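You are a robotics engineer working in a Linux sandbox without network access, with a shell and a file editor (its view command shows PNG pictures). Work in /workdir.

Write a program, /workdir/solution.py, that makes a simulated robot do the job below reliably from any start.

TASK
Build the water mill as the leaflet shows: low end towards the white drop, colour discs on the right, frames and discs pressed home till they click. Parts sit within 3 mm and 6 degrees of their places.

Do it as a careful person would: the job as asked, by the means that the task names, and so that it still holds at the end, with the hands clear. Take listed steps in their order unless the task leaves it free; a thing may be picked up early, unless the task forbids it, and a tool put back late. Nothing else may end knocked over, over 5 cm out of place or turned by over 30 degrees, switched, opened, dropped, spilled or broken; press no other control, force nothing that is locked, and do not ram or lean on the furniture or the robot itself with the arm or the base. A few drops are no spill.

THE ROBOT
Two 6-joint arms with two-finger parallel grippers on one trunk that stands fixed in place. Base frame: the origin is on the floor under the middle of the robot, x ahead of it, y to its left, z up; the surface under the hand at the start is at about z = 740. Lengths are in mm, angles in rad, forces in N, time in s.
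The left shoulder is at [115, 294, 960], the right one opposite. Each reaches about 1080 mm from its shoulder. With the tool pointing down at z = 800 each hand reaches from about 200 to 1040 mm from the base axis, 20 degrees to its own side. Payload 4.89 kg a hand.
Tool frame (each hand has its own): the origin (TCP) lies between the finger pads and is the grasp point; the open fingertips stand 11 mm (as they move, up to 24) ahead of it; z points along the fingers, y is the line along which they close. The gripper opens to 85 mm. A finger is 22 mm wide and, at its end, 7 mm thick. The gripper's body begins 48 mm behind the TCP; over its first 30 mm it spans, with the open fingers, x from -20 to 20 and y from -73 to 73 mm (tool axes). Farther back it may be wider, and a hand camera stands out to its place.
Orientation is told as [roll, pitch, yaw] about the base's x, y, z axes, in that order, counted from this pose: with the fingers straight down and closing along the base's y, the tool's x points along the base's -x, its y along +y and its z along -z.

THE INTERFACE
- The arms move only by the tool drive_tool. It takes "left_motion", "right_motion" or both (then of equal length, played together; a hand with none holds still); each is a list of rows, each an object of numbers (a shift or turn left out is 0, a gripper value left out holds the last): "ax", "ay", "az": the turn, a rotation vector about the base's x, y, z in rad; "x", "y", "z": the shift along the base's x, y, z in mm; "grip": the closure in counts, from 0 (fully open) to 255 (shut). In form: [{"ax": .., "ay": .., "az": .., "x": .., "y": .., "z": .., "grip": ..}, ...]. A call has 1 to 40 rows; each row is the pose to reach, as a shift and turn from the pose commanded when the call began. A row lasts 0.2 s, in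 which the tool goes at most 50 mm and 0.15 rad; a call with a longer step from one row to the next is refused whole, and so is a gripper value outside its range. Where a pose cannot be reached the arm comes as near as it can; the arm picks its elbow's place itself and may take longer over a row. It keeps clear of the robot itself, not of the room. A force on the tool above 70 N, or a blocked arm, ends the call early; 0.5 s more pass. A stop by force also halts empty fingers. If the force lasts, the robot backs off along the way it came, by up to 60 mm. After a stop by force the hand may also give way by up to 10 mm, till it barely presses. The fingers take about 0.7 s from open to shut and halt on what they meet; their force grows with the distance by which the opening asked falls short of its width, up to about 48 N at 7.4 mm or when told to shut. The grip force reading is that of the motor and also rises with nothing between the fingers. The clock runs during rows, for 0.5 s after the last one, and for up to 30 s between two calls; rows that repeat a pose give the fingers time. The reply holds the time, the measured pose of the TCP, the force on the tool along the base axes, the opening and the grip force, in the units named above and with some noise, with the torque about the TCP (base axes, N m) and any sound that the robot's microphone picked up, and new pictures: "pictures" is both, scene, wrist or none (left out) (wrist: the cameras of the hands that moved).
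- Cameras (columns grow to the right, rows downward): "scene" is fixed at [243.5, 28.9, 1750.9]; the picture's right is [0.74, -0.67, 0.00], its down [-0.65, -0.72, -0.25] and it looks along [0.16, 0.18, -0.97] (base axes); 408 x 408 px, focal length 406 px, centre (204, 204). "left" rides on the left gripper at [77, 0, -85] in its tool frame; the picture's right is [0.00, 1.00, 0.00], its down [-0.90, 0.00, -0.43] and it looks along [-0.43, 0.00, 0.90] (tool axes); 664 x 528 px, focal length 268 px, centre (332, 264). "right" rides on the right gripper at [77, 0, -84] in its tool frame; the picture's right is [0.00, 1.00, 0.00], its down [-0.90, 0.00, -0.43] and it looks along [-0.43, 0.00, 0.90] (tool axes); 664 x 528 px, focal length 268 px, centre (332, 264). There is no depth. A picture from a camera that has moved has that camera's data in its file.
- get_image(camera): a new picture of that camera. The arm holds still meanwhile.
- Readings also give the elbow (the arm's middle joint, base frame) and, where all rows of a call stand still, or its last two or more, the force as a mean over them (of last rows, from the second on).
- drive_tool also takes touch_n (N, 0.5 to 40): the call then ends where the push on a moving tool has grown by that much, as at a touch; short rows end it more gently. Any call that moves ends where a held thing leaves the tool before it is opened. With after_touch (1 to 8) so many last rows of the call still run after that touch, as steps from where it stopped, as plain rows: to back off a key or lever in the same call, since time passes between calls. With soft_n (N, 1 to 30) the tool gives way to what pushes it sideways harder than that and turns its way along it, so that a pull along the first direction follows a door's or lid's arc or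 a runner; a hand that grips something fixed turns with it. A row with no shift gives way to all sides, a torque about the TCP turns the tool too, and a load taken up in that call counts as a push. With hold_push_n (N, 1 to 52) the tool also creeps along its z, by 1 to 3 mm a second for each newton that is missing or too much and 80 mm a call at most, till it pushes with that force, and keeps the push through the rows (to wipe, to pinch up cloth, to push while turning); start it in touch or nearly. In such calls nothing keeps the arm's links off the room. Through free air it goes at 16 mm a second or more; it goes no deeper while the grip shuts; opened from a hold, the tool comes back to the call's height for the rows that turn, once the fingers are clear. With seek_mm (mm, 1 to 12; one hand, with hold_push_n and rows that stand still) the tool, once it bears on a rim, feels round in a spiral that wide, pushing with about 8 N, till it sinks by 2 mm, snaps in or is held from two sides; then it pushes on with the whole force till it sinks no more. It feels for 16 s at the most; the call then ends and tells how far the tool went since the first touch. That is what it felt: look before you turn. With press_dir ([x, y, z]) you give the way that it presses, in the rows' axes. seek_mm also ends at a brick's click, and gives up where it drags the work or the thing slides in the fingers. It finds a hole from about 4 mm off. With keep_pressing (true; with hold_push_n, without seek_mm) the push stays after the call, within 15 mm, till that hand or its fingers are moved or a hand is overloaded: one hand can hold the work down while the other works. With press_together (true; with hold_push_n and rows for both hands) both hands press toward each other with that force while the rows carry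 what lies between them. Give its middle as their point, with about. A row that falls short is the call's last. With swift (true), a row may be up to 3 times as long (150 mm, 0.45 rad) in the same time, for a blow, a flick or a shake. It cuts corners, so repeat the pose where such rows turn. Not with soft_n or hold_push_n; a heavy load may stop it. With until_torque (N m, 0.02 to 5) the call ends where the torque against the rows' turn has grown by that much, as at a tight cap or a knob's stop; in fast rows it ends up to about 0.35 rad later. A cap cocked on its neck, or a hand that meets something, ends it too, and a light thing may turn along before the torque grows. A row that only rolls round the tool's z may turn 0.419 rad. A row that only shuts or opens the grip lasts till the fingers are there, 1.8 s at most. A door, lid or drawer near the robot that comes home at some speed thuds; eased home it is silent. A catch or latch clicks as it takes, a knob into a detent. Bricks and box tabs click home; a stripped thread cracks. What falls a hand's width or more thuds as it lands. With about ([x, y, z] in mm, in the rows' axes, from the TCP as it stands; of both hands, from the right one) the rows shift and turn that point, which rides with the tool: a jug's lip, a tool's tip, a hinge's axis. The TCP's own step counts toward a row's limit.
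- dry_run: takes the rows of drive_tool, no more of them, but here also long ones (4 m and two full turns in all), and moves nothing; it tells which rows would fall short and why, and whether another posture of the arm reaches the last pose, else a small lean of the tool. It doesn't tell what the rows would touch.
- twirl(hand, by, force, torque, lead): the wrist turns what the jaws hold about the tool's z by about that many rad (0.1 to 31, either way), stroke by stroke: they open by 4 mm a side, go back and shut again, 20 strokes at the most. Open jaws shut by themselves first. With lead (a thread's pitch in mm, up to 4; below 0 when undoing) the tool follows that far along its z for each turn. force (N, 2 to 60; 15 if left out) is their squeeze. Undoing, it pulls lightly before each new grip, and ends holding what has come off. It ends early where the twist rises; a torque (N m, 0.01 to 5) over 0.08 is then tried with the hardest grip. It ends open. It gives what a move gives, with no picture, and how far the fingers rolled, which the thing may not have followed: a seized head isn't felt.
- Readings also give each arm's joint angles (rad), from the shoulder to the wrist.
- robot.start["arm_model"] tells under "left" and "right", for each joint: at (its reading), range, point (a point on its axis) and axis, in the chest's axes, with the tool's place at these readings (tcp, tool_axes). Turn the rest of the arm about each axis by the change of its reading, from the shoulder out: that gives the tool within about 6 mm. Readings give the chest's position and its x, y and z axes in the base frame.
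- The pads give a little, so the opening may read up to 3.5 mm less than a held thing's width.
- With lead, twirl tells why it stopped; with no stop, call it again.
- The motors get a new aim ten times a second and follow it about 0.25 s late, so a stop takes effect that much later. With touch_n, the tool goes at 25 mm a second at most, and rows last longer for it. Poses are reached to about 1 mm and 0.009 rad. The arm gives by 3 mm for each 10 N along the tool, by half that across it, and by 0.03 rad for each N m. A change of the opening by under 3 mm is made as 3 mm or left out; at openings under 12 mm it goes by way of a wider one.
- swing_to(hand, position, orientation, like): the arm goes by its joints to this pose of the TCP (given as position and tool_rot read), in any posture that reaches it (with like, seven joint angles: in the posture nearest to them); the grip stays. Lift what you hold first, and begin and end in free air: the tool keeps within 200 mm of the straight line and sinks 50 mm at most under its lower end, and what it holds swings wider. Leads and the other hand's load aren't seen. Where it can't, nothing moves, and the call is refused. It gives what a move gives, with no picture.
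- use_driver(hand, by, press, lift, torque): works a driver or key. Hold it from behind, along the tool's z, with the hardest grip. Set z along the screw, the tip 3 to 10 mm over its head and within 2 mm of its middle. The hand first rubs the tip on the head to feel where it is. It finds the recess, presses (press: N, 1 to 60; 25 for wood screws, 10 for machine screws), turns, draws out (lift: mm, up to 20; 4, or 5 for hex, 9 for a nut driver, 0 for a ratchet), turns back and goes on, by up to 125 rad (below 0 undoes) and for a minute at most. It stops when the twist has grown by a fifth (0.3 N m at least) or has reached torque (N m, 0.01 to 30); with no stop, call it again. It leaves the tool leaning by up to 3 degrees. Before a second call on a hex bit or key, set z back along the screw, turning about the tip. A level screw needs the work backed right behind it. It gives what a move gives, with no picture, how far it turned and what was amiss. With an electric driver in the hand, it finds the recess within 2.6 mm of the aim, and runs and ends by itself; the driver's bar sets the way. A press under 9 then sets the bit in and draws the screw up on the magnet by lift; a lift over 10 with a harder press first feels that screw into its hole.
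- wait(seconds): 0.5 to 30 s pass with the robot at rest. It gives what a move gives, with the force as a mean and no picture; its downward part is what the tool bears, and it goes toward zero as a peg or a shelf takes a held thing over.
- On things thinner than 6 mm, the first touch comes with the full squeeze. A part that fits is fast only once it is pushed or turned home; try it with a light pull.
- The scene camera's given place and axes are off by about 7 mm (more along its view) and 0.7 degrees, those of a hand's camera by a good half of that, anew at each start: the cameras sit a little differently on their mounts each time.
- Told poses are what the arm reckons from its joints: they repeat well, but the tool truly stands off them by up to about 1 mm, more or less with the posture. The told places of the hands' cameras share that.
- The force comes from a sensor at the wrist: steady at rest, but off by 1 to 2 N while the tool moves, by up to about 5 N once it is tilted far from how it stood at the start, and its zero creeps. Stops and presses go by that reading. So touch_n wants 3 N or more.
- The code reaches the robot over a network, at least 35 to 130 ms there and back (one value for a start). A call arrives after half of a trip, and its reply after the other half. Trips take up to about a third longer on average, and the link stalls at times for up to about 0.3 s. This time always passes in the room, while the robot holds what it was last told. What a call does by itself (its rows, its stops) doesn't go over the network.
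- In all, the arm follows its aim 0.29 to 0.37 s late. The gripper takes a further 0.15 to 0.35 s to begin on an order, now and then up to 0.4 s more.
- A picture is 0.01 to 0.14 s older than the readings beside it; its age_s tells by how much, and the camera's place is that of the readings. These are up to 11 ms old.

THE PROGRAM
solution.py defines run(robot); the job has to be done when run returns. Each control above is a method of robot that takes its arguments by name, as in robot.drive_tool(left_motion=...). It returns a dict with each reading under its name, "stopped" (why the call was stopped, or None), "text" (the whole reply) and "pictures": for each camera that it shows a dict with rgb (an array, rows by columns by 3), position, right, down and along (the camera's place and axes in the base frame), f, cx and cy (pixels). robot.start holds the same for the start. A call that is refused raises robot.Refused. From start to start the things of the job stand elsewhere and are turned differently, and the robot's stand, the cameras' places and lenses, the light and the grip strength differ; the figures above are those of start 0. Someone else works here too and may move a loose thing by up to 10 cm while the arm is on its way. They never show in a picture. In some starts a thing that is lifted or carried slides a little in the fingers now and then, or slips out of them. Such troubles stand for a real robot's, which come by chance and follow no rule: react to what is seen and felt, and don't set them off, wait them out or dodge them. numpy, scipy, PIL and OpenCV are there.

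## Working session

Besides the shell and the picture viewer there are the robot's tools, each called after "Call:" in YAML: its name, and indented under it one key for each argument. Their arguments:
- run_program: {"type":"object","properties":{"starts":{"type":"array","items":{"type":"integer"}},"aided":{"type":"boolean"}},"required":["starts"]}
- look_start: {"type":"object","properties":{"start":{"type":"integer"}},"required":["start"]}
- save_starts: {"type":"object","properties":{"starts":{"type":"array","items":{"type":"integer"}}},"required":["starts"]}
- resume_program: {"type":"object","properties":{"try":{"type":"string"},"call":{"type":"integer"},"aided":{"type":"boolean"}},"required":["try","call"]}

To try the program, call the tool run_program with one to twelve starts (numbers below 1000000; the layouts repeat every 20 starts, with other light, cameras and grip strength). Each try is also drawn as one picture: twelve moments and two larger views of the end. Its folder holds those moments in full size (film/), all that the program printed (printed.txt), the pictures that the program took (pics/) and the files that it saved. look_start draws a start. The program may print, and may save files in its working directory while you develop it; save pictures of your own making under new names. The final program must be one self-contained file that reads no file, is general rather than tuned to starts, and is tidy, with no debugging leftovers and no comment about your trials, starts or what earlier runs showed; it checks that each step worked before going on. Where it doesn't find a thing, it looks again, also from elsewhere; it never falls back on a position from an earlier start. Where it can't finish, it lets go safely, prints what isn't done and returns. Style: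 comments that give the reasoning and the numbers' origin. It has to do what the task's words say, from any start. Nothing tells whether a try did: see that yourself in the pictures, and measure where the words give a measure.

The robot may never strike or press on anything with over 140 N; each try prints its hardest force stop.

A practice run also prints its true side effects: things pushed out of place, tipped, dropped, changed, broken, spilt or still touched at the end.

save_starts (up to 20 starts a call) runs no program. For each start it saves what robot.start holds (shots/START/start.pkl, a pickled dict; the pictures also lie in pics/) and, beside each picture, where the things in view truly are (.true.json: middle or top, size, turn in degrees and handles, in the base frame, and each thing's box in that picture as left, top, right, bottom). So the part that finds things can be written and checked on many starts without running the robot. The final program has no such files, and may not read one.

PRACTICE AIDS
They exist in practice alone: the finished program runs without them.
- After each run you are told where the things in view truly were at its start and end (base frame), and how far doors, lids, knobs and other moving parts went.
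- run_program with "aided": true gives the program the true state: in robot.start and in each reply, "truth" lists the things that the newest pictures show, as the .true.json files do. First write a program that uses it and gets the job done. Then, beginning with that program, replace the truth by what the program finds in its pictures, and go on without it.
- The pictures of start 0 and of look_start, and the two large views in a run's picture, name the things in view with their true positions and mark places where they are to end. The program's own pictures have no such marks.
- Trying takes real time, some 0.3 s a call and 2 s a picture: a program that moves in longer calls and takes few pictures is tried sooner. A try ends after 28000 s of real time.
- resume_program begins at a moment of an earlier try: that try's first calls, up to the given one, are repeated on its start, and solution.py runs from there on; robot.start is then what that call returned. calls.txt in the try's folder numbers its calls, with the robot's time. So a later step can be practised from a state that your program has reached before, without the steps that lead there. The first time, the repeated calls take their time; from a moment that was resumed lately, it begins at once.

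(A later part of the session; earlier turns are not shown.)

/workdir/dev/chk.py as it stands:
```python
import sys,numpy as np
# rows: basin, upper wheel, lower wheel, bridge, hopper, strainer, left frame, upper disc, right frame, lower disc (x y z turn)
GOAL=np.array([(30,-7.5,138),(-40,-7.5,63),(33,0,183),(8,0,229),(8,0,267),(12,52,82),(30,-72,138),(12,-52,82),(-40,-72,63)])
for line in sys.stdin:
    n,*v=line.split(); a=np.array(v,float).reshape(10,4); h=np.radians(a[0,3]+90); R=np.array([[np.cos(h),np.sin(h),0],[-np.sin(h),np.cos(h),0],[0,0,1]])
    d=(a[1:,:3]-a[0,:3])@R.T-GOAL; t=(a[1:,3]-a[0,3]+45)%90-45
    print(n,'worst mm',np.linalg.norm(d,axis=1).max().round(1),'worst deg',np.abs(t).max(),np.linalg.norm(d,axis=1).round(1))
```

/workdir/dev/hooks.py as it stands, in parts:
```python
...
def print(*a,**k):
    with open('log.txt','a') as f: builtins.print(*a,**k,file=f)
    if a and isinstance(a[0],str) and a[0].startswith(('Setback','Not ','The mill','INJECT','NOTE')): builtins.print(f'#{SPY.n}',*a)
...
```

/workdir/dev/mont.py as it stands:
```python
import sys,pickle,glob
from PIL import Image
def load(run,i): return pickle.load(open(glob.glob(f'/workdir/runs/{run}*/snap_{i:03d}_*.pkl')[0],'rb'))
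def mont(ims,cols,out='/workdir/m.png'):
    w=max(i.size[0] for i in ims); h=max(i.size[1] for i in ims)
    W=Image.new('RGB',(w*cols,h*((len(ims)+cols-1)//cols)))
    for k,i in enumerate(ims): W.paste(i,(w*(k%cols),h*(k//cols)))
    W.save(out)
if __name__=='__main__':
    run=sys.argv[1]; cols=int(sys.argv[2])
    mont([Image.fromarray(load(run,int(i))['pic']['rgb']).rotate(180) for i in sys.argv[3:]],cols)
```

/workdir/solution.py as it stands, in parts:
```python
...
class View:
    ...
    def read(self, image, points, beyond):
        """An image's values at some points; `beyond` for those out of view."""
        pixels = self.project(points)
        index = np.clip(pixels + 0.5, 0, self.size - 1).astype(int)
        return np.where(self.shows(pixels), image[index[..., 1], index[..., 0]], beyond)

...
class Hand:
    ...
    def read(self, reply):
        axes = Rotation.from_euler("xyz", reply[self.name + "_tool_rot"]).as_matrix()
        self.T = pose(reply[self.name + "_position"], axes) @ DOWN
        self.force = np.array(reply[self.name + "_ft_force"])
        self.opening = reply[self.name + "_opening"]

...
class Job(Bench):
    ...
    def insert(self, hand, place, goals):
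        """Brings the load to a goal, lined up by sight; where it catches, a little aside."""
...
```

View /workdir/m.png

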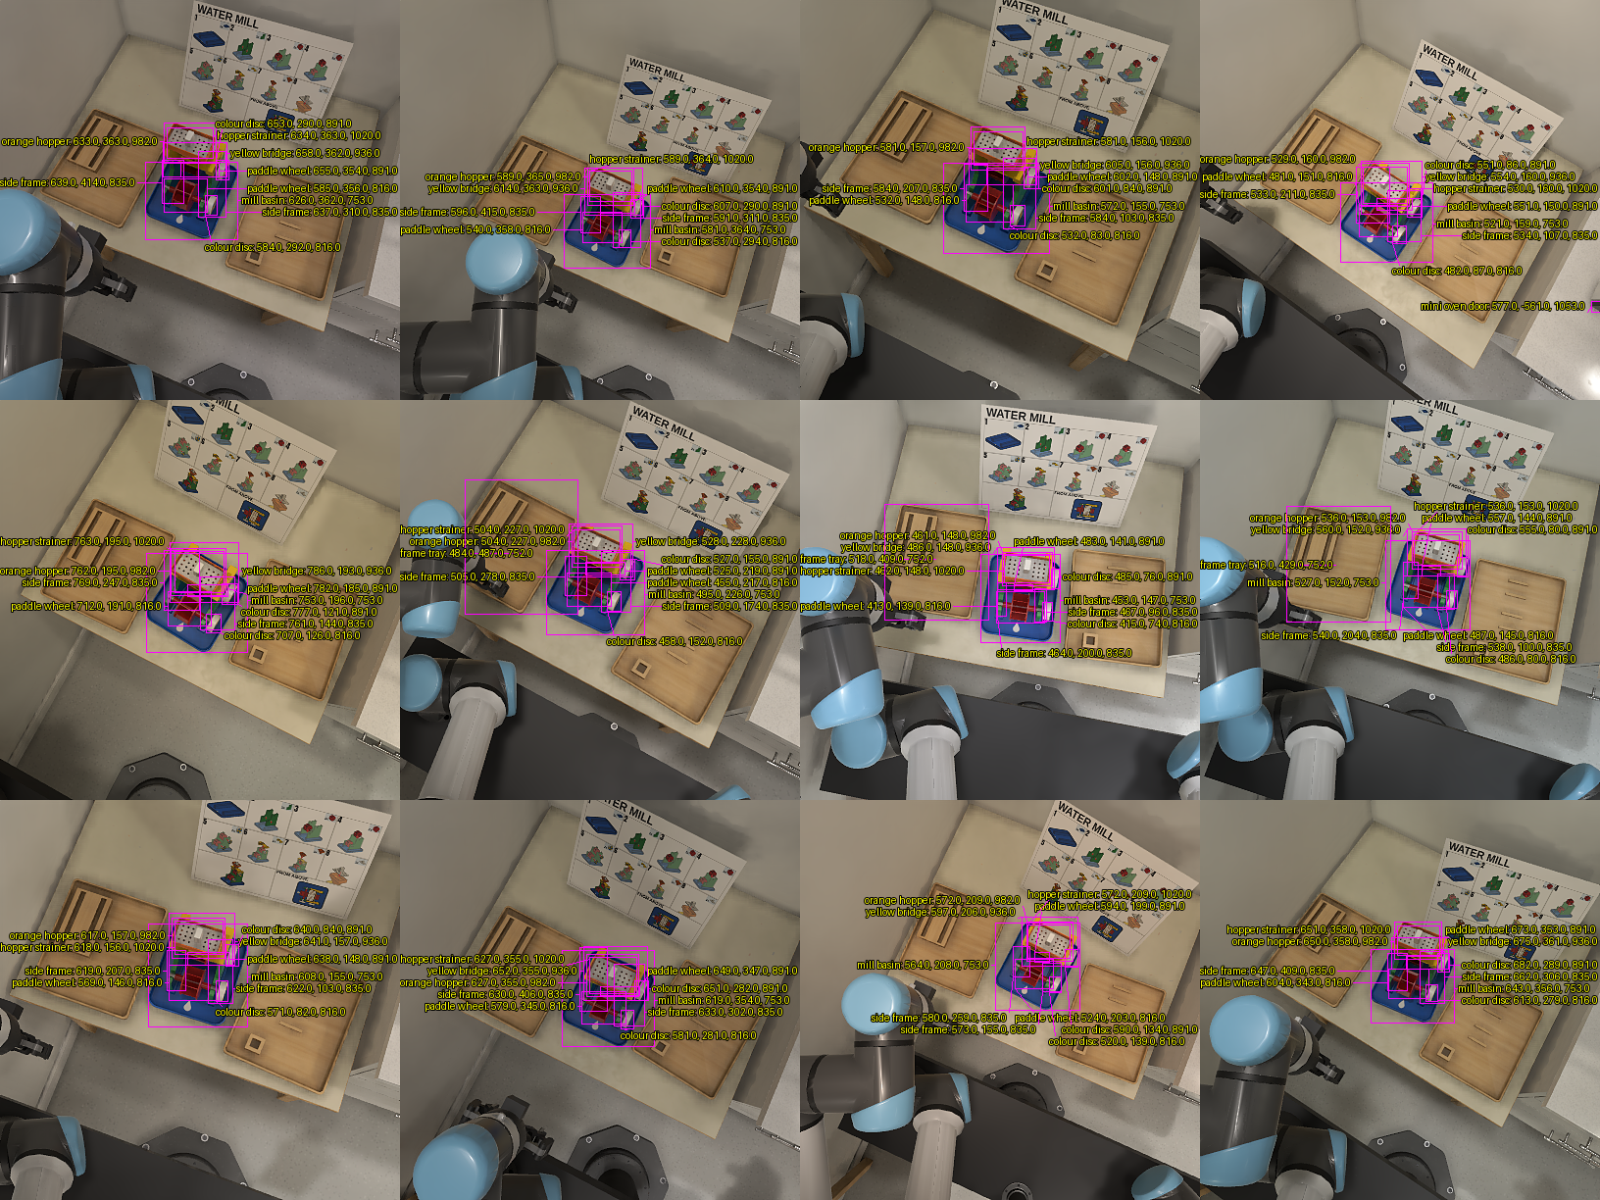

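Call:
run_program:
  starts: [154,155,156,157,158,159,160,161,162,163,164,165]

```text
start 154: the program ran to its end; ended at 438 s after 260 calls; force stops 0; side effects: none; picture: runs/071_start154/film.png
truly, at the start (base frame, mm): mill basin middle [735.0, 357.0, 753.0], turned -93.0 degrees; paddle wheel middle [769.0, 92.0, 787.0], turned 95.0 degrees; paddle wheel middle [669.0, 90.0, 787.0], turned 95.0 degrees; yellow bridge middle [751.0, 548.0, 773.0], turned -1.0 degrees; orange hopper middle [570.0, 160.0, 784.0], turned -89.0 degrees; hopper strainer middle [575.0, 31.0, 763.0], turned -86.0 degrees; side frame middle [755.0, 704.0, 836.0], turned -91.0 degrees; colour disc middle [612.0, 669.0, 753.0], turned -66.0 degrees; side frame middle [754.0, 647.0, 836.0], turned -91.0 degrees; colour disc middle [611.0, 569.0, 753.0], turned -41.0 degrees; wheel tray middle [676.0, 98.0, 753.0], turned -89.0 degrees; frame tray middle [707.0, 612.0, 752.0], turned -91.0 degrees
truly, at the end (base frame, mm): mill basin middle [739.0, 357.0, 753.0], turned -92.0 degrees; paddle wheel middle [768.0, 348.0, 891.0], turned 177.0 degrees; paddle wheel middle [698.0, 351.0, 816.0], turned 178.0 degrees; yellow bridge middle [771.0, 356.0, 936.0], turned -92.0 degrees; orange hopper middle [746.0, 357.0, 982.0], turned -92.0 degrees; hopper strainer middle [747.0, 358.0, 1020.0], turned -92.0 degrees; side frame middle [752.0, 408.0, 835.0], turned -92.0 degrees; colour disc middle [765.0, 284.0, 891.0], turned 177.0 degrees; side frame middle [749.0, 304.0, 835.0], turned -92.0 degrees; colour disc middle [696.0, 286.0, 816.0], turned 178.0 degrees
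truly, parts that move: mini oven door turns from 0 (shut) to 88 (open) degrees: -0 at the start, -0 to -0 on the way, -0 at the end
The mill is built.

start 155: the program ran to its end; ended at 458 s after 266 calls; force stops 0; side effects: none; picture: runs/071_start155/film.png
truly, at the start (base frame, mm): mill basin middle [687.0, 301.0, 753.0], turned -83.0 degrees; paddle wheel middle [714.0, 22.0, 787.0], turned 94.0 degrees; paddle wheel middle [614.0, 21.0, 787.0], turned 94.0 degrees; yellow bridge middle [716.0, 510.0, 773.0], turned 3.0 degrees; orange hopper middle [516.0, 93.0, 784.0], turned -89.0 degrees; hopper strainer middle [520.0, -37.0, 763.0], turned -86.0 degrees; side frame middle [708.0, 666.0, 836.0], turned -87.0 degrees; colour disc middle [569.0, 620.0, 753.0], turned -62.0 degrees; side frame middle [712.0, 609.0, 836.0], turned -87.0 degrees; colour disc middle [575.0, 521.0, 753.0], turned -37.0 degrees; wheel tray middle [622.0, 29.0, 753.0], turned -89.0 degrees; frame tray middle [667.0, 571.0, 752.0], turned -87.0 degrees
truly, at the end (base frame, mm): mill basin middle [689.0, 302.0, 753.0], turned -83.0 degrees; paddle wheel middle [719.0, 298.0, 891.0], turned 7.0 degrees; paddle wheel middle [650.0, 290.0, 816.0], turned 7.0 degrees; yellow bridge middle [722.0, 307.0, 936.0], turned -83.0 degrees; orange hopper middle [696.0, 304.0, 982.0], turned 97.0 degrees; hopper strainer middle [697.0, 304.0, 1020.0], turned -83.0 degrees; side frame middle [695.0, 355.0, 835.0], turned -83.0 degrees; colour disc middle [727.0, 234.0, 891.0], turned -173.0 degrees; side frame middle [708.0, 252.0, 835.0], turned -83.0 degrees; colour disc middle [658.0, 226.0, 816.0], turned -173.0 degrees; mini oven door middle [727.0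, -411.0, 1053.0], turned to -0.0 degrees (shut 0.0, open 88.0)
truly, parts that move: mini oven door turns from 0 (shut) to 88 (open) degrees: -0 at the start, -0 to -0 on the way, -0 at the end
The mill is built.

start 156: the program ran to its end; ended at 476 s after 293 calls; force stops 0; side effects: none; picture: runs/071_start156/film.png
truly, at the start (base frame, mm): mill basin middle [555.0, 205.0, 753.0], turned -87.0 degrees; paddle wheel middle [658.0, -64.0, 787.0], turned 98.0 degrees; paddle wheel middle [558.0, -71.0, 787.0], turned 98.0 degrees; yellow bridge middle [608.0, 406.0, 773.0], turned -1.0 degrees; orange hopper middle [456.0, -6.0, 784.0], turned -86.0 degrees; hopper strainer middle [467.0, -135.0, 763.0], turned -83.0 degrees; side frame middle [611.0, 562.0, 836.0], turned -91.0 degrees; colour disc middle [469.0, 527.0, 753.0], turned -66.0 degrees; side frame middle [611.0, 505.0, 836.0], turned -91.0 degrees; colour disc middle [468.0, 427.0, 753.0], turned -41.0 degrees; wheel tray middle [565.0, -63.0, 753.0], turned -86.0 degrees; frame tray middle [563.0, 471.0, 752.0], turned -91.0 degrees
truly, at the end (base frame, mm): mill basin middle [559.0, 205.0, 753.0], turned -87.0 degrees; paddle wheel middle [589.0, 199.0, 891.0], turned 3.0 degrees; paddle wheel middle [519.0, 195.0, 816.0], turned 4.0 degrees; yellow bridge middle [592.0, 207.0, 936.0], turned -87.0 degrees; orange hopper middle [567.0, 206.0, 982.0], turned -87.0 degrees; hopper strainer middle [568.0, 206.0, 1020.0], turned -87.0 degrees; side frame middle [568.0, 257.0, 835.0], turned -87.0 degrees; colour disc middle [592.0, 135.0, 891.0], turned -177.0 degrees; side frame middle [574.0, 153.0, 835.0], turned -87.0 degrees; colour disc middle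 [524.0, 130.0, 816.0], turned -176.0 degrees; mini oven door middle [627.0, -511.0, 1053.0], turned to -0.0 degrees (shut 0.0, open 88.0)
truly, parts that move: mini oven door turns from 0 (shut) to 88 (open) degrees: -0 at the start, -0 to -0 on the way, -0 at the end
Setback: the disc is not where it was.
The mill is built.

start 157: the program ran to its end; ended at 449 s after 263 calls; force stops 0; side effects: none; picture: runs/071_start157/film.png
truly, at the start (base frame, mm): mill basin middle [418.0, 255.0, 753.0], turned -90.0 degrees; paddle wheel middle [503.0, -18.0, 787.0], turned 90.0 degrees; paddle wheel middle [404.0, -12.0, 787.0], turned 90.0 degrees; yellow bridge middle [456.0, 465.0, 773.0], turned 7.0 degrees; orange hopper middle [311.0, 66.0, 784.0], turned -93.0 degrees; hopper strainer middle [305.0, -64.0, 763.0], turned -90.0 degrees; side frame middle [440.0, 620.0, 836.0], turned -83.0 degrees; colour disc middle [303.0, 567.0, 753.0], turned -58.0 degrees; side frame middle [447.0, 564.0, 836.0], turned -83.0 degrees; colour disc middle [315.0, 468.0, 753.0], turned -33.0 degrees; wheel tray middle [412.0, -5.0, 753.0], turned -93.0 degrees; frame tray middle [404.0, 524.0, 752.0], turned -83.0 degrees; water mill leaflet middle [724.0, 327.0, 873.0], turned -84.0 degrees
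truly, at the end (base frame, mm): mill basin middle [424.0, 257.0, 753.0], turned -90.0 degrees; paddle wheel middle [454.0, 250.0, 891.0], turned 180.0 degrees; paddle wheel middle [383.0, 250.0, 816.0], turned 180.0 degrees; yellow bridge middle [457.0, 258.0, 936.0], turned -91.0 degrees; orange hopper middle [432.0, 259.0, 982.0], turned -91.0 degrees; hopper strainer middle [433.0, 259.0, 1020.0], turned -90.0 degrees; side frame middle [436.0, 309.0, 835.0], turned -90.0 degrees; colour disc middle [454.0, 186.0, 891.0], turned 180.0 degrees; side frame middle [436.0, 205.0, 835.0], turned -90.0 degrees; colour disc middle [383.0, 186.0, 816.0], turned 0.0 degrees; mini oven door middle [477.0, -461.0, 1053.0], turned to -0.0 degrees (shut 0.0, open 88.0); frame tray middle [404.0, 524.0, 752.0], turned -84.0 degrees; top drawer middle [526.0, -521.0, 787.0], slid to 0.0 (shut 0.0, open 475.0)
truly, parts that move: top drawer slides from 0 (shut) to 475 (open) mm: 0 at the start, 0 to 0 on the way, 0 at the end; mini oven door turns from 0 (shut) to 88 (open) degrees: -0 at the start, -0 to -0 on the way, -0 at the end
The mill is built.

start 158: the program ran to its end; ended at 483 s after 313 calls; force stops 0; side effects: none; picture: runs/071_start158/film.png
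truly, at the start (base frame, mm): mill basin middle [537.0, 165.0, 753.0], turned -95.0 degrees; paddle wheel middle [564.0, -114.0, 787.0], turned 94.0 degrees; paddle wheel middle [464.0, -115.0, 787.0], turned 94.0 degrees; yellow bridge middle [549.0, 370.0, 773.0], turned -2.0 degrees; orange hopper middle [367.0, -43.0, 784.0], turned -89.0 degrees; hopper strainer middle [370.0, -173.0, 763.0], turned -86.0 degrees; side frame middle [556.0, 525.0, 836.0], turned -92.0 degrees; colour disc middle [413.0, 493.0, 753.0], turned -67.0 degrees; side frame middle [554.0, 469.0, 836.0], turned -92.0 degrees; colour disc middle [410.0, 393.0, 753.0], turned -42.0 degrees; frame tray middle [506.0, 435.0, 752.0], turned -92.0 degrees; wheel tray middle [472.0, -107.0, 753.0], turned -89.0 degrees; water mill leaflet middle [843.0, 98.0, 873.0], turned -101.0 degrees
truly, at the end (base frame, mm): mill basin middle [543.0, 164.0, 753.0], turned -95.0 degrees; paddle wheel middle [572.0, 154.0, 891.0], turned -5.0 degrees; paddle wheel middle [503.0, 160.0, 816.0], turned -5.0 degrees; yellow bridge middle [576.0, 162.0, 936.0], turned -95.0 degrees; orange hopper middle [551.0, 165.0, 982.0], turned -95.0 degrees; hopper strainer middle [552.0, 164.0, 1020.0], turned -95.0 degrees; side frame middle [560.0, 215.0, 835.0], turned -95.0 degrees; colour disc middle [566.0, 90.0, 891.0], turned 175.0 degrees; side frame middle [551.0, 111.0, 835.0], turned -95.0 degrees; colour disc middle [497.0, 96.0, 816.0], turned 175.0 degrees; mini oven door middle [577.0, -561.0, 1053.0], turned to -0.0 degrees (shut 0.0, open 88.0); frame tray middle [506.0, 435.0, 752.0], turned -92.0 degrees
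truly, parts that move: mini oven door turns from 0 (shut) to 88 (open) degrees: -0 at the start, -0 to -0 on the way, -0 at the end
Setback: the frame has left the fingers.
The mill is built.

start 159: the program ran to its end; ended at 460 s after 279 calls; force stops 0; side effects: none; picture: runs/071_start159/film.png
truly, at the start (base frame, mm): mill basin middle [394.0, 146.0, 753.0], turned -95.0 degrees; paddle wheel middle [504.0, -128.0, 787.0], turned 92.0 degrees; paddle wheel middle [404.0, -125.0, 787.0], turned 92.0 degrees; yellow bridge middle [433.0, 357.0, 773.0], turned 3.0 degrees; orange hopper middle [309.0, -50.0, 784.0], turned -92.0 degrees; hopper strainer middle [307.0, -180.0, 763.0], turned -89.0 degrees; side frame middle [427.0, 513.0, 836.0], turned -87.0 degrees; colour disc middle [287.0, 469.0, 753.0], turned -62.0 degrees; side frame middle [430.0, 456.0, 836.0], turned -87.0 degrees; colour disc middle [292.0, 369.0, 753.0], turned -37.0 degrees; water mill leaflet middle [742.0, 67.0, 873.0], turned -80.0 degrees; frame tray middle [385.0, 419.0, 752.0], turned -87.0 degrees; wheel tray middle [412.0, -118.0, 753.0], turned -92.0 degrees
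truly, at the end (base frame, mm): mill basin middle [399.0, 146.0, 753.0], turned -94.0 degrees; paddle wheel middle [428.0, 136.0, 891.0], turned 176.0 degrees; paddle wheel middle [359.0, 142.0, 816.0], turned 176.0 degrees; yellow bridge middle [432.0, 144.0, 936.0], turned -94.0 degrees; orange hopper middle [407.0, 147.0, 982.0], turned -94.0 degrees; hopper strainer middle [408.0, 146.0, 1020.0], turned -94.0 degrees; side frame middle [415.0, 197.0, 835.0], turned -94.0 degrees; colour disc middle [423.0, 72.0, 891.0], turned -4.0 degrees; side frame middle [407.0, 94.0, 835.0], turned -94.0 degrees; colour disc middle [355.0, 77.0, 816.0], turned 176.0 degrees; mini oven door middle [477.0, -561.0, 1053.0], turned to -0.0 degrees (shut 0.0, open 88.0); frame tray middle [385.0, 419.0, 752.0], turned -87.0 degrees
truly, parts that move: mini oven door turns from 0 (shut) to 88 (open) degrees: -0 at the start, -0 to -0 on the way, -0 at the end
The mill is built.

start 160: the program ran to its end; ended at 422 s after 258 calls; force stops 0; side effects: none; picture: runs/071_start160/film.png
truly, at the start (base frame, mm): mill basin middle [511.0, 165.0, 753.0], turned -91.0 degrees; paddle wheel middle [603.0, -105.0, 787.0], turned 93.0 degrees; paddle wheel middle [503.0, -104.0, 787.0], turned 93.0 degrees; yellow bridge middle [536.0, 365.0, 773.0], turned 4.0 degrees; orange hopper middle [408.0, -29.0, 784.0], turned -91.0 degrees; hopper strainer middle [408.0, -159.0, 763.0], turned -88.0 degrees; side frame middle [529.0, 521.0, 836.0], turned -86.0 degrees; colour disc middle [389.0, 476.0, 753.0], turned -61.0 degrees; side frame middle [532.0, 464.0, 836.0], turned -86.0 degrees; colour disc middle [396.0, 376.0, 753.0], turned -36.0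 degrees; frame tray middle [488.0, 426.0, 752.0], turned -86.0 degrees; wheel tray middle [512.0, -96.0, 753.0], turned -91.0 degrees; water mill leaflet middle [824.0, 190.0, 873.0], turned -92.0 degrees
truly, at the end (base frame, mm): mill basin middle [515.0, 164.0, 753.0], turned -91.0 degrees; paddle wheel middle [545.0, 154.0, 891.0], turned -1.0 degrees; paddle wheel middle [475.0, 156.0, 816.0], turned 179.0 degrees; yellow bridge middle [548.0, 163.0, 936.0], turned -91.0 degrees; orange hopper middle [523.0, 164.0, 982.0], turned -91.0 degrees; hopper strainer middle [524.0, 163.0, 1020.0], turned -91.0 degrees; side frame middle [528.0, 215.0, 835.0], turned -91.0 degrees; colour disc middle [544.0, 90.0, 891.0], turned 179.0 degrees; side frame middle [526.0, 111.0, 835.0], turned -91.0 degrees; colour disc middle [474.0, 91.0, 816.0], turned 179.0 degrees; mini oven door middle [527.0, -561.0, 1053.0], turned to -0.0 degrees (shut 0.0, open 88.0); frame tray middle [488.0, 426.0, 752.0], turned -86.0 degrees
truly, parts that move: mini oven door turns from 0 (shut) to 88 (open) degrees: -0 at the start, -0 to -0 on the way, -0 at the end
The mill is built.

start 161: the program ran to its end; ended at 452 s after 262 calls; force stops 0; side effects: none; picture: runs/071_start161/film.png
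truly, at the start (base frame, mm): mill basin middle [552.0, 149.0, 753.0], turned 95.0 degrees; paddle wheel middle [693.0, -123.0, 787.0], turned 97.0 degrees; paddle wheel middle [593.0, -128.0, 787.0], turned 97.0 degrees; yellow bridge middle [672.0, 363.0, 773.0], turned 3.0 degrees; orange hopper middle [492.0, -61.0, 784.0], turned -87.0 degrees; hopper strainer middle [502.0, -191.0, 763.0], turned -84.0 degrees; side frame middle [666.0, 519.0, 836.0], turned -87.0 degrees; colour disc middle [526.0, 475.0, 753.0], turned -62.0 degrees; side frame middle [669.0, 462.0, 836.0], turned -87.0 degrees; colour disc middle [532.0, 375.0, 753.0], turned -37.0 degrees; frame tray middle [624.0, 425.0, 752.0], turned -87.0 degrees; wheel tray middle [601.0, -120.0, 753.0], turned -87.0 degrees
truly, at the end (base frame, mm): mill basin middle [555.0, 147.0, 753.0], turned 96.0 degrees; paddle wheel middle [524.0, 152.0, 891.0], turned -174.0 degrees; paddle wheel middle [593.0, 159.0, 816.0], turned 6.0 degrees; yellow bridge middle [522.0, 143.0, 936.0], turned 95.0 degrees; orange hopper middle [547.0, 145.0, 982.0], turned -85.0 degrees; hopper strainer middle [547.0, 145.0, 1020.0], turned 95.0 degrees; side frame middle [538.0, 198.0, 835.0], turned 95.0 degrees; colour disc middle [517.0, 216.0, 891.0], turned 6.0 degrees; side frame middle [548.0, 94.0, 835.0], turned 95.0 degrees; colour disc middle [587.0, 223.0, 816.0], turned 6.0 degrees; mini oven door middle [677.0, -561.0, 1053.0], turned to -0.0 degrees (shut 0.0, open 88.0)
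truly, parts that move: mini oven door turns from 0 (shut) to 88 (open) degrees: -0 at the start, -0 to -0 on the way, -0 at the end
The mill is built.

start 162: the program ran to its end; ended at 425 s after 264 calls; force stops 0; side effects: none; picture: runs/071_start162/film.png
truly, at the start (base frame, mm): mill basin middle [621.0, 365.0, 753.0], turned -92.0 degrees; paddle wheel middle [710.0, 70.0, 787.0], turned 94.0 degrees; paddle wheel middle [610.0, 69.0, 787.0], turned 94.0 degrees; yellow bridge middle [655.0, 560.0, 773.0], turned -3.0 degrees; orange hopper middle [512.0, 141.0, 784.0], turned -89.0 degrees; hopper strainer middle [515.0, 11.0, 763.0], turned -86.0 degrees; side frame middle [665.0, 716.0, 836.0], turned -93.0 degrees; colour disc middle [521.0, 685.0, 753.0], turned -68.0 degrees; side frame middle [662.0, 659.0, 836.0], turned -93.0 degrees; colour disc middle [516.0, 585.0, 753.0], turned -43.0 degrees; wheel tray middle [618.0, 77.0, 753.0], turned -89.0 degrees; frame tray middle [613.0, 626.0, 752.0], turned -93.0 degrees; mini oven door middle [677.0, -361.0, 1053.0], turned to -0.0 degrees (shut 0.0, open 88.0)
truly, at the end (base frame, mm): mill basin middle [626.0, 364.0, 753.0], turned -91.0 degrees; paddle wheel middle [655.0, 356.0, 891.0], turned -1.0 degrees; paddle wheel middle [585.0, 357.0, 816.0], turned -1.0 degrees; yellow bridge middle [658.0, 364.0, 936.0], turned -92.0 degrees; orange hopper middle [633.0, 365.0, 982.0], turned -91.0 degrees; hopper strainer middle [634.0, 365.0, 1020.0], turned -91.0 degrees; side frame middle [639.0, 416.0, 835.0], turned -91.0 degrees; colour disc middle [653.0, 292.0, 891.0], turned 179.0 degrees; side frame middle [636.0, 312.0, 835.0], turned -91.0 degrees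; colour disc middle [584.0, 293.0, 816.0], turned 179.0 degrees; mini oven door middle [677.0, -361.0, 1053.0], turned to -0.0 degrees (shut 0.0, open 88.0)
truly, parts that move: mini oven door turns from 0 (shut) to 88 (open) degrees: -0 at the start, -0 to -0 on the way, -0 at the end
The mill is built.

start 163: the program ran to its end; ended at 467 s after 271 calls; force stops 0; side effects: none; picture: runs/071_start163/film.png
truly, at the start (base frame, mm): mill basin middle [576.0, 363.0, 753.0], turned -92.0 degrees; paddle wheel middle [749.0, 95.0, 787.0], turned 95.0 degrees; paddle wheel middle [650.0, 92.0, 787.0], turned 95.0 degrees; yellow bridge middle [636.0, 564.0, 773.0], turned -1.0 degrees; orange hopper middle [551.0, 163.0, 784.0], turned -88.0 degrees; hopper strainer middle [556.0, 33.0, 763.0], turned -85.0 degrees; side frame middle [641.0, 720.0, 836.0], turned -91.0 degrees; colour disc middle [498.0, 686.0, 753.0], turned -66.0 degrees; side frame middle [640.0, 663.0, 836.0], turned -91.0 degrees; colour disc middle [496.0, 586.0, 753.0], turned -41.0 degrees; frame tray middle [592.0, 629.0, 752.0], turned -91.0 degrees; wheel tray middle [657.0, 101.0, 753.0], turned -88.0 degrees
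truly, at the end (base frame, mm): mill basin middle [582.0, 363.0, 753.0], turned -92.0 degrees; paddle wheel middle [611.0, 355.0, 891.0], turned 178.0 degrees; paddle wheel middle [541.0, 357.0, 816.0], turned 178.0 degrees; yellow bridge middle [614.0, 362.0, 936.0], turned -92.0 degrees; orange hopper middle [590.0, 364.0, 982.0], turned -93.0 degrees; hopper strainer middle [590.0, 364.0, 1020.0], turned -93.0 degrees; side frame middle [596.0, 415.0, 835.0], turned -92.0 degrees; colour disc middle [608.0, 290.0, 891.0], turned 178.0 degrees; side frame middle [592.0, 311.0, 835.0], turned -92.0 degrees; colour disc middle [538.0, 292.0, 816.0], turned 178.0 degrees; mini oven door middle [677.0, -361.0, 1053.0], turned to -0.0 degrees (shut 0.0, open 88.0)
truly, parts that move: mini oven door turns from 0 (shut) to 88 (open) degrees: -0 at the start, -0 to -0 on the way, -0 at the end
The mill is built.

start 164: the program ran to its end; ended at 428 s after 257 calls; force stops 0; side effects: none; picture: runs/071_start164/film.png
truly, at the start (base frame, mm): mill basin middle [568.0, 155.0, 753.0], turned -90.0 degrees; paddle wheel middle [653.0, -106.0, 787.0], turned 93.0 degrees; paddle wheel middle [553.0, -106.0, 787.0], turned 93.0 degrees; yellow bridge middle [638.0, 340.0, 773.0], turned -1.0 degrees; orange hopper middle [456.0, -32.0, 784.0], turned -90.0 degrees; hopper strainer middle [457.0, -162.0, 763.0], turned -87.0 degrees; side frame middle [642.0, 496.0, 836.0], turned -91.0 degrees; colour disc middle [499.0, 461.0, 753.0], turned -66.0 degrees; side frame middle [641.0, 439.0, 836.0], turned -91.0 degrees; colour disc middle [498.0, 361.0, 753.0], turned -41.0 degrees; wheel tray middle [561.0, -98.0, 753.0], turned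 -90.0 degrees; frame tray middle [594.0, 405.0, 752.0], turned -91.0 degrees; water mill leaflet middle [921.0, 126.0, 873.0], turned -86.0 degrees
truly, at the end (base frame, mm): mill basin middle [572.0, 156.0, 753.0], turned -90.0 degrees; paddle wheel middle [602.0, 148.0, 891.0], turned 0.0 degrees; paddle wheel middle [532.0, 148.0, 816.0], turned 180.0 degrees; yellow bridge middle [605.0, 156.0, 936.0], turned -90.0 degrees; orange hopper middle [580.0, 156.0, 982.0], turned -90.0 degrees; hopper strainer middle [581.0, 156.0, 1020.0], turned -90.0 degrees; side frame middle [584.0, 208.0, 835.0], turned -90.0 degrees; colour disc middle [602.0, 83.0, 891.0], turned -180.0 degrees; side frame middle [584.0, 104.0, 835.0], turned -90.0 degrees; colour disc middle [532.0, 84.0, 816.0], turned 180.0 degrees; mini oven door middle [627.0, -561.0, 1053.0], turned to -0.0 degrees (shut 0.0, open 88.0)
truly, parts that move: mini oven door turns from 0 (shut) to 88 (open) degrees: -0 at the start, -0 to -0 on the way, -0 at the end
The mill is built.

start 165: the program ran to its end; ended at 438 s after 262 calls; force stops 0; side effects: none; picture: runs/071_start165/film.png
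truly, at the start (base frame, mm): mill basin middle [518.0, 155.0, 753.0], turned -90.0 degrees; paddle wheel middle [653.0, -107.0, 787.0], turned 96.0 degrees; paddle wheel middle [553.0, -112.0, 787.0], turned 96.0 degrees; yellow bridge middle [593.0, 359.0, 773.0], turned 4.0 degrees; orange hopper middle [453.0, -43.0, 784.0], turned -88.0 degrees; hopper strainer middle [460.0, -173.0, 763.0], turned -85.0 degrees; side frame middle [584.0, 515.0, 836.0], turned -86.0 degrees; colour disc middle [445.0, 468.0, 753.0], turned -61.0 degrees; side frame middle [588.0, 458.0, 836.0], turned -86.0 degrees; colour disc middle [452.0, 368.0, 753.0], turned -36.0 degrees; wheel tray middle [560.0, -103.0, 753.0], turned -88.0 degrees; frame tray middle [544.0, 420.0, 752.0], turned -86.0 degrees; water mill leaflet middle [866.0, 101.0, 873.0], turned -90.0 degrees
truly, at the end (base frame, mm): mill basin middle [523.0, 153.0, 753.0], turned -90.0 degrees; paddle wheel middle [553.0, 145.0, 891.0], turned 0.0 degrees; paddle wheel middle [483.0, 146.0, 816.0], turned -180.0 degrees; yellow bridge middle [556.0, 154.0, 936.0], turned -90.0 degrees; orange hopper middle [532.0, 155.0, 982.0], turned -90.0 degrees; hopper strainer middle [532.0, 154.0, 1020.0], turned -90.0 degrees; side frame middle [535.0, 205.0, 835.0], turned -90.0 degrees; colour disc middle [553.0, 81.0, 891.0], turned 0.0 degrees; side frame middle [535.0, 101.0, 835.0], turned -90.0 degrees; colour disc middle [483.0, 81.0, 816.0], turned -180.0 degrees; mini oven door middle [577.0, -561.0, 1053.0], turned to -0.0 degrees (shut 0.0, open 88.0)
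truly, parts that move: mini oven door turns from 0 (shut) to 88 (open) degrees: -0 at the start, -0 to -0 on the way, -0 at the end
The mill is built.
```

```bash
cd /workdir; python3 dev/chk.py <<'E' | cut -d'[' -f1
154 739 357 753 -92 768 348 891 177 698 351 816 178 771 356 936 -92 746 357 982 -92 747 358 1020 -92 752 408 835 -92 765 284 891 177 749 304 835 -92 696 286 816 178
155 689 302 753 -83 719 298 891 7 650 290 816 7 722 307 936 -83 696 304 982 97 697 304 1020 -83 695 355 835 -83 727 234 891 -173 708 252 835 -83 658 226 816 -173
156 559 205 753 -87 589 199 891 3 519 195 816 4 592 207 936 -87 567 206 982 -87 568 206 1020 -87 568 257 835 -87 592 135 891 -177 574 153 835 -87 524 130 816 -176
157 424 257 753 -90 454 250 891 180 383 250 816 180 457 258 936 -91 432 259 982 -91 433 259 1020 -90 436 309 835 -90 454 186 891 180 436 205 835 -90 383 186 816 0
158 543 164 753 -95 572 154 891 -5 503 160 816 -5 576 162 936 -95 551 165 982 -95 552 164 1020 -95 560 215 835 -95 566 90 891 175 551 111 835 -95 497 96 816 175
159 399 146 753 -94 428 136 891 176 359 142 816 176 432 144 936 -94 407 147 982 -94 408 146 1020 -94 415 197 835 -94 423 72 891 -4 407 94 835 -94 355 77 816 176
160 515 164 753 -91 545 154 891 -1 475 156 816 179 548 163 936 -91 523 164 982 -91 524 163 1020 -91 528 215 835 -91 544 90 891 179 526 111 835 -91 474 91 816 179
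161 555 147 753 96 524 152 891 -174 593 159 816 6 522 143 936 95 547 145 982 -85 547 145 1020 95 538 198 835 95 517 216 891 6 548 94 835 95 587 223 816 6
162 626 364 753 -91 655 356 891 -1 585 357 816 -1 658 364 936 -92 633 365 982 -91 634 365 1020 -91 639 416 835 -91 653 292 891 179 636 312 835 -91 584 293 816 179
163 582 363 753 -92 611 355 891 178 541 357 816 178 614 362 936 -92 590 364 982 -93 590 364 1020 -93 596 415 835 -92 608 290 891 178 592 311 835 -92 538 292 816 178
164 572 156 753 -90 602 148 891 0 532 148 816 180 605 156 936 -90 580 156 982 -90 581 156 1020 -90 584 208 835 -90 602 83 891 -180 584 104 835 -90 532 84 816 180
165 523 153 753 -90 553 145 891 0 483 146 816 -180 556 154 936 -90 532 155 982 -90 532 154 1020 -90 535 205 835 -90 553 81 891 0 535 101 835 -90 483 81 816 -180
E
cmp solution.py runs/071_start165/solution.py && echo "solution.py is the tested file"
python3 - <<'E'
import sys; sys.path.insert(0,'dev')
from mont import *
mont([Image.open(f'runs/071_start{n}/film.png').crop((120,600,520,1000)).resize((320,320)) for n in range(154,166)],4)
E
```

```text
154 worst mm 1.5 worst deg 1.0 
155 worst mm 1.4 worst deg 0.0 
156 worst mm 1.5 worst deg 1.0 
157 worst mm 2.2 worst deg 1.0 
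158 worst mm 1.7 worst deg 0.0 
159 worst mm 1.6 worst deg 0.0 
160 worst mm 2.0 worst deg 0.0 
161 worst mm 104.5 worst deg 1.0 
162 worst mm 1.8 worst deg 1.0 
163 worst mm 1.6 worst deg 1.0 
164 worst mm 1.0 worst deg 0.0 
165 worst mm 2.2 worst deg 0.0 
solution.py is the tested file
```

View /workdir/m.png

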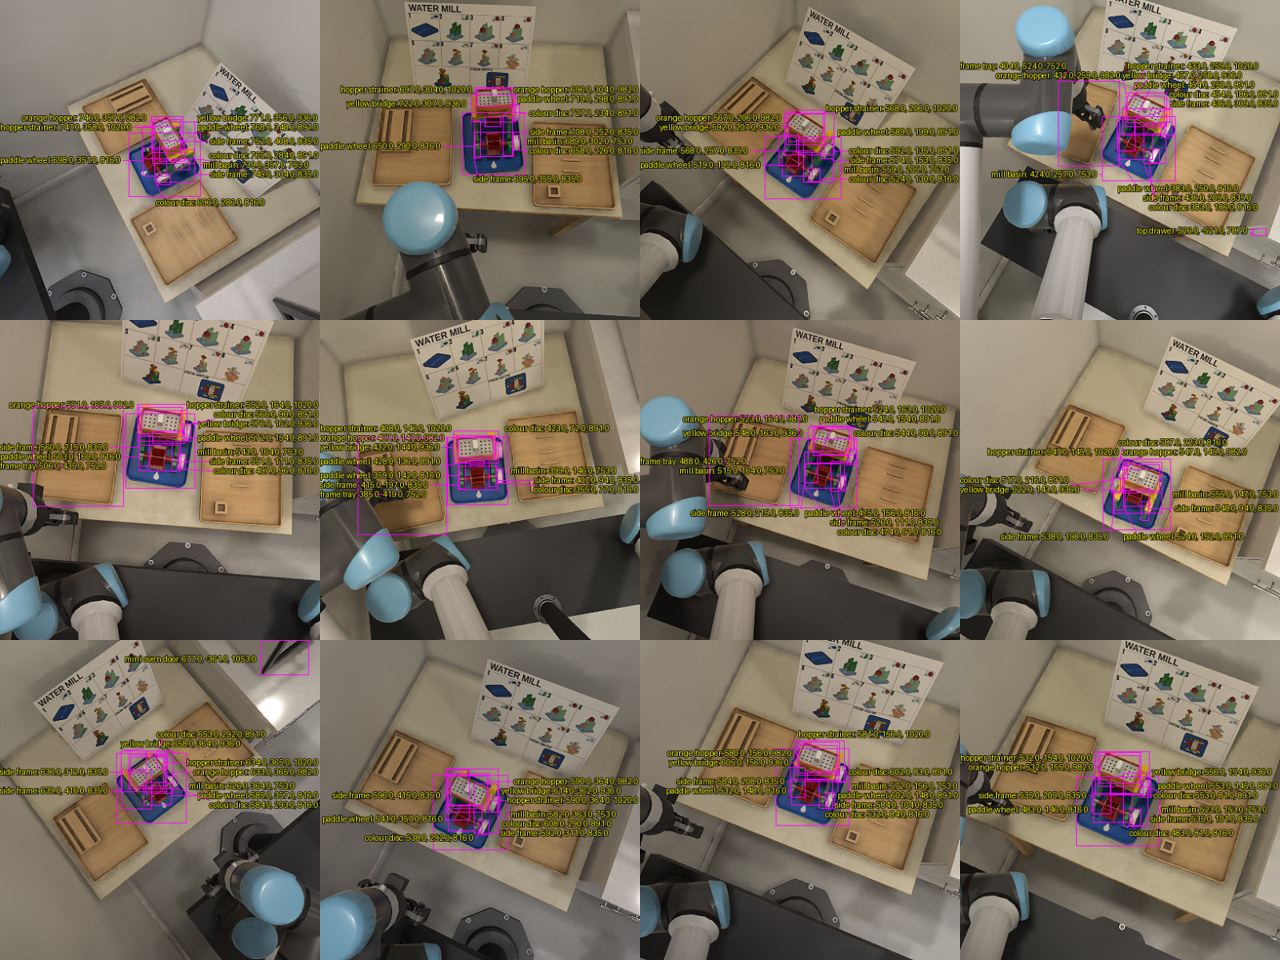

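```bash
cd /workdir; python3 dev/chk.py <<'E'
161 555 147 753 96 524 152 891 -174 593 159 816 6 522 143 936 95 547 145 982 -85 547 145 1020 95 548 94 835 95 517 216 891 6 538 198 835 95 587 223 816 6
E
cmp solution.py /tmp/solution_v70.py && python3 -c "import ast;ast.parse(open('/workdir/solution.py').read());print('final file ok')"
```

```text
161 worst mm 1.2 worst deg 1.0 [0.8 1.1 0.6 1.2 1.2 0.5 0.8 0.7 0.3]
final file ok
```

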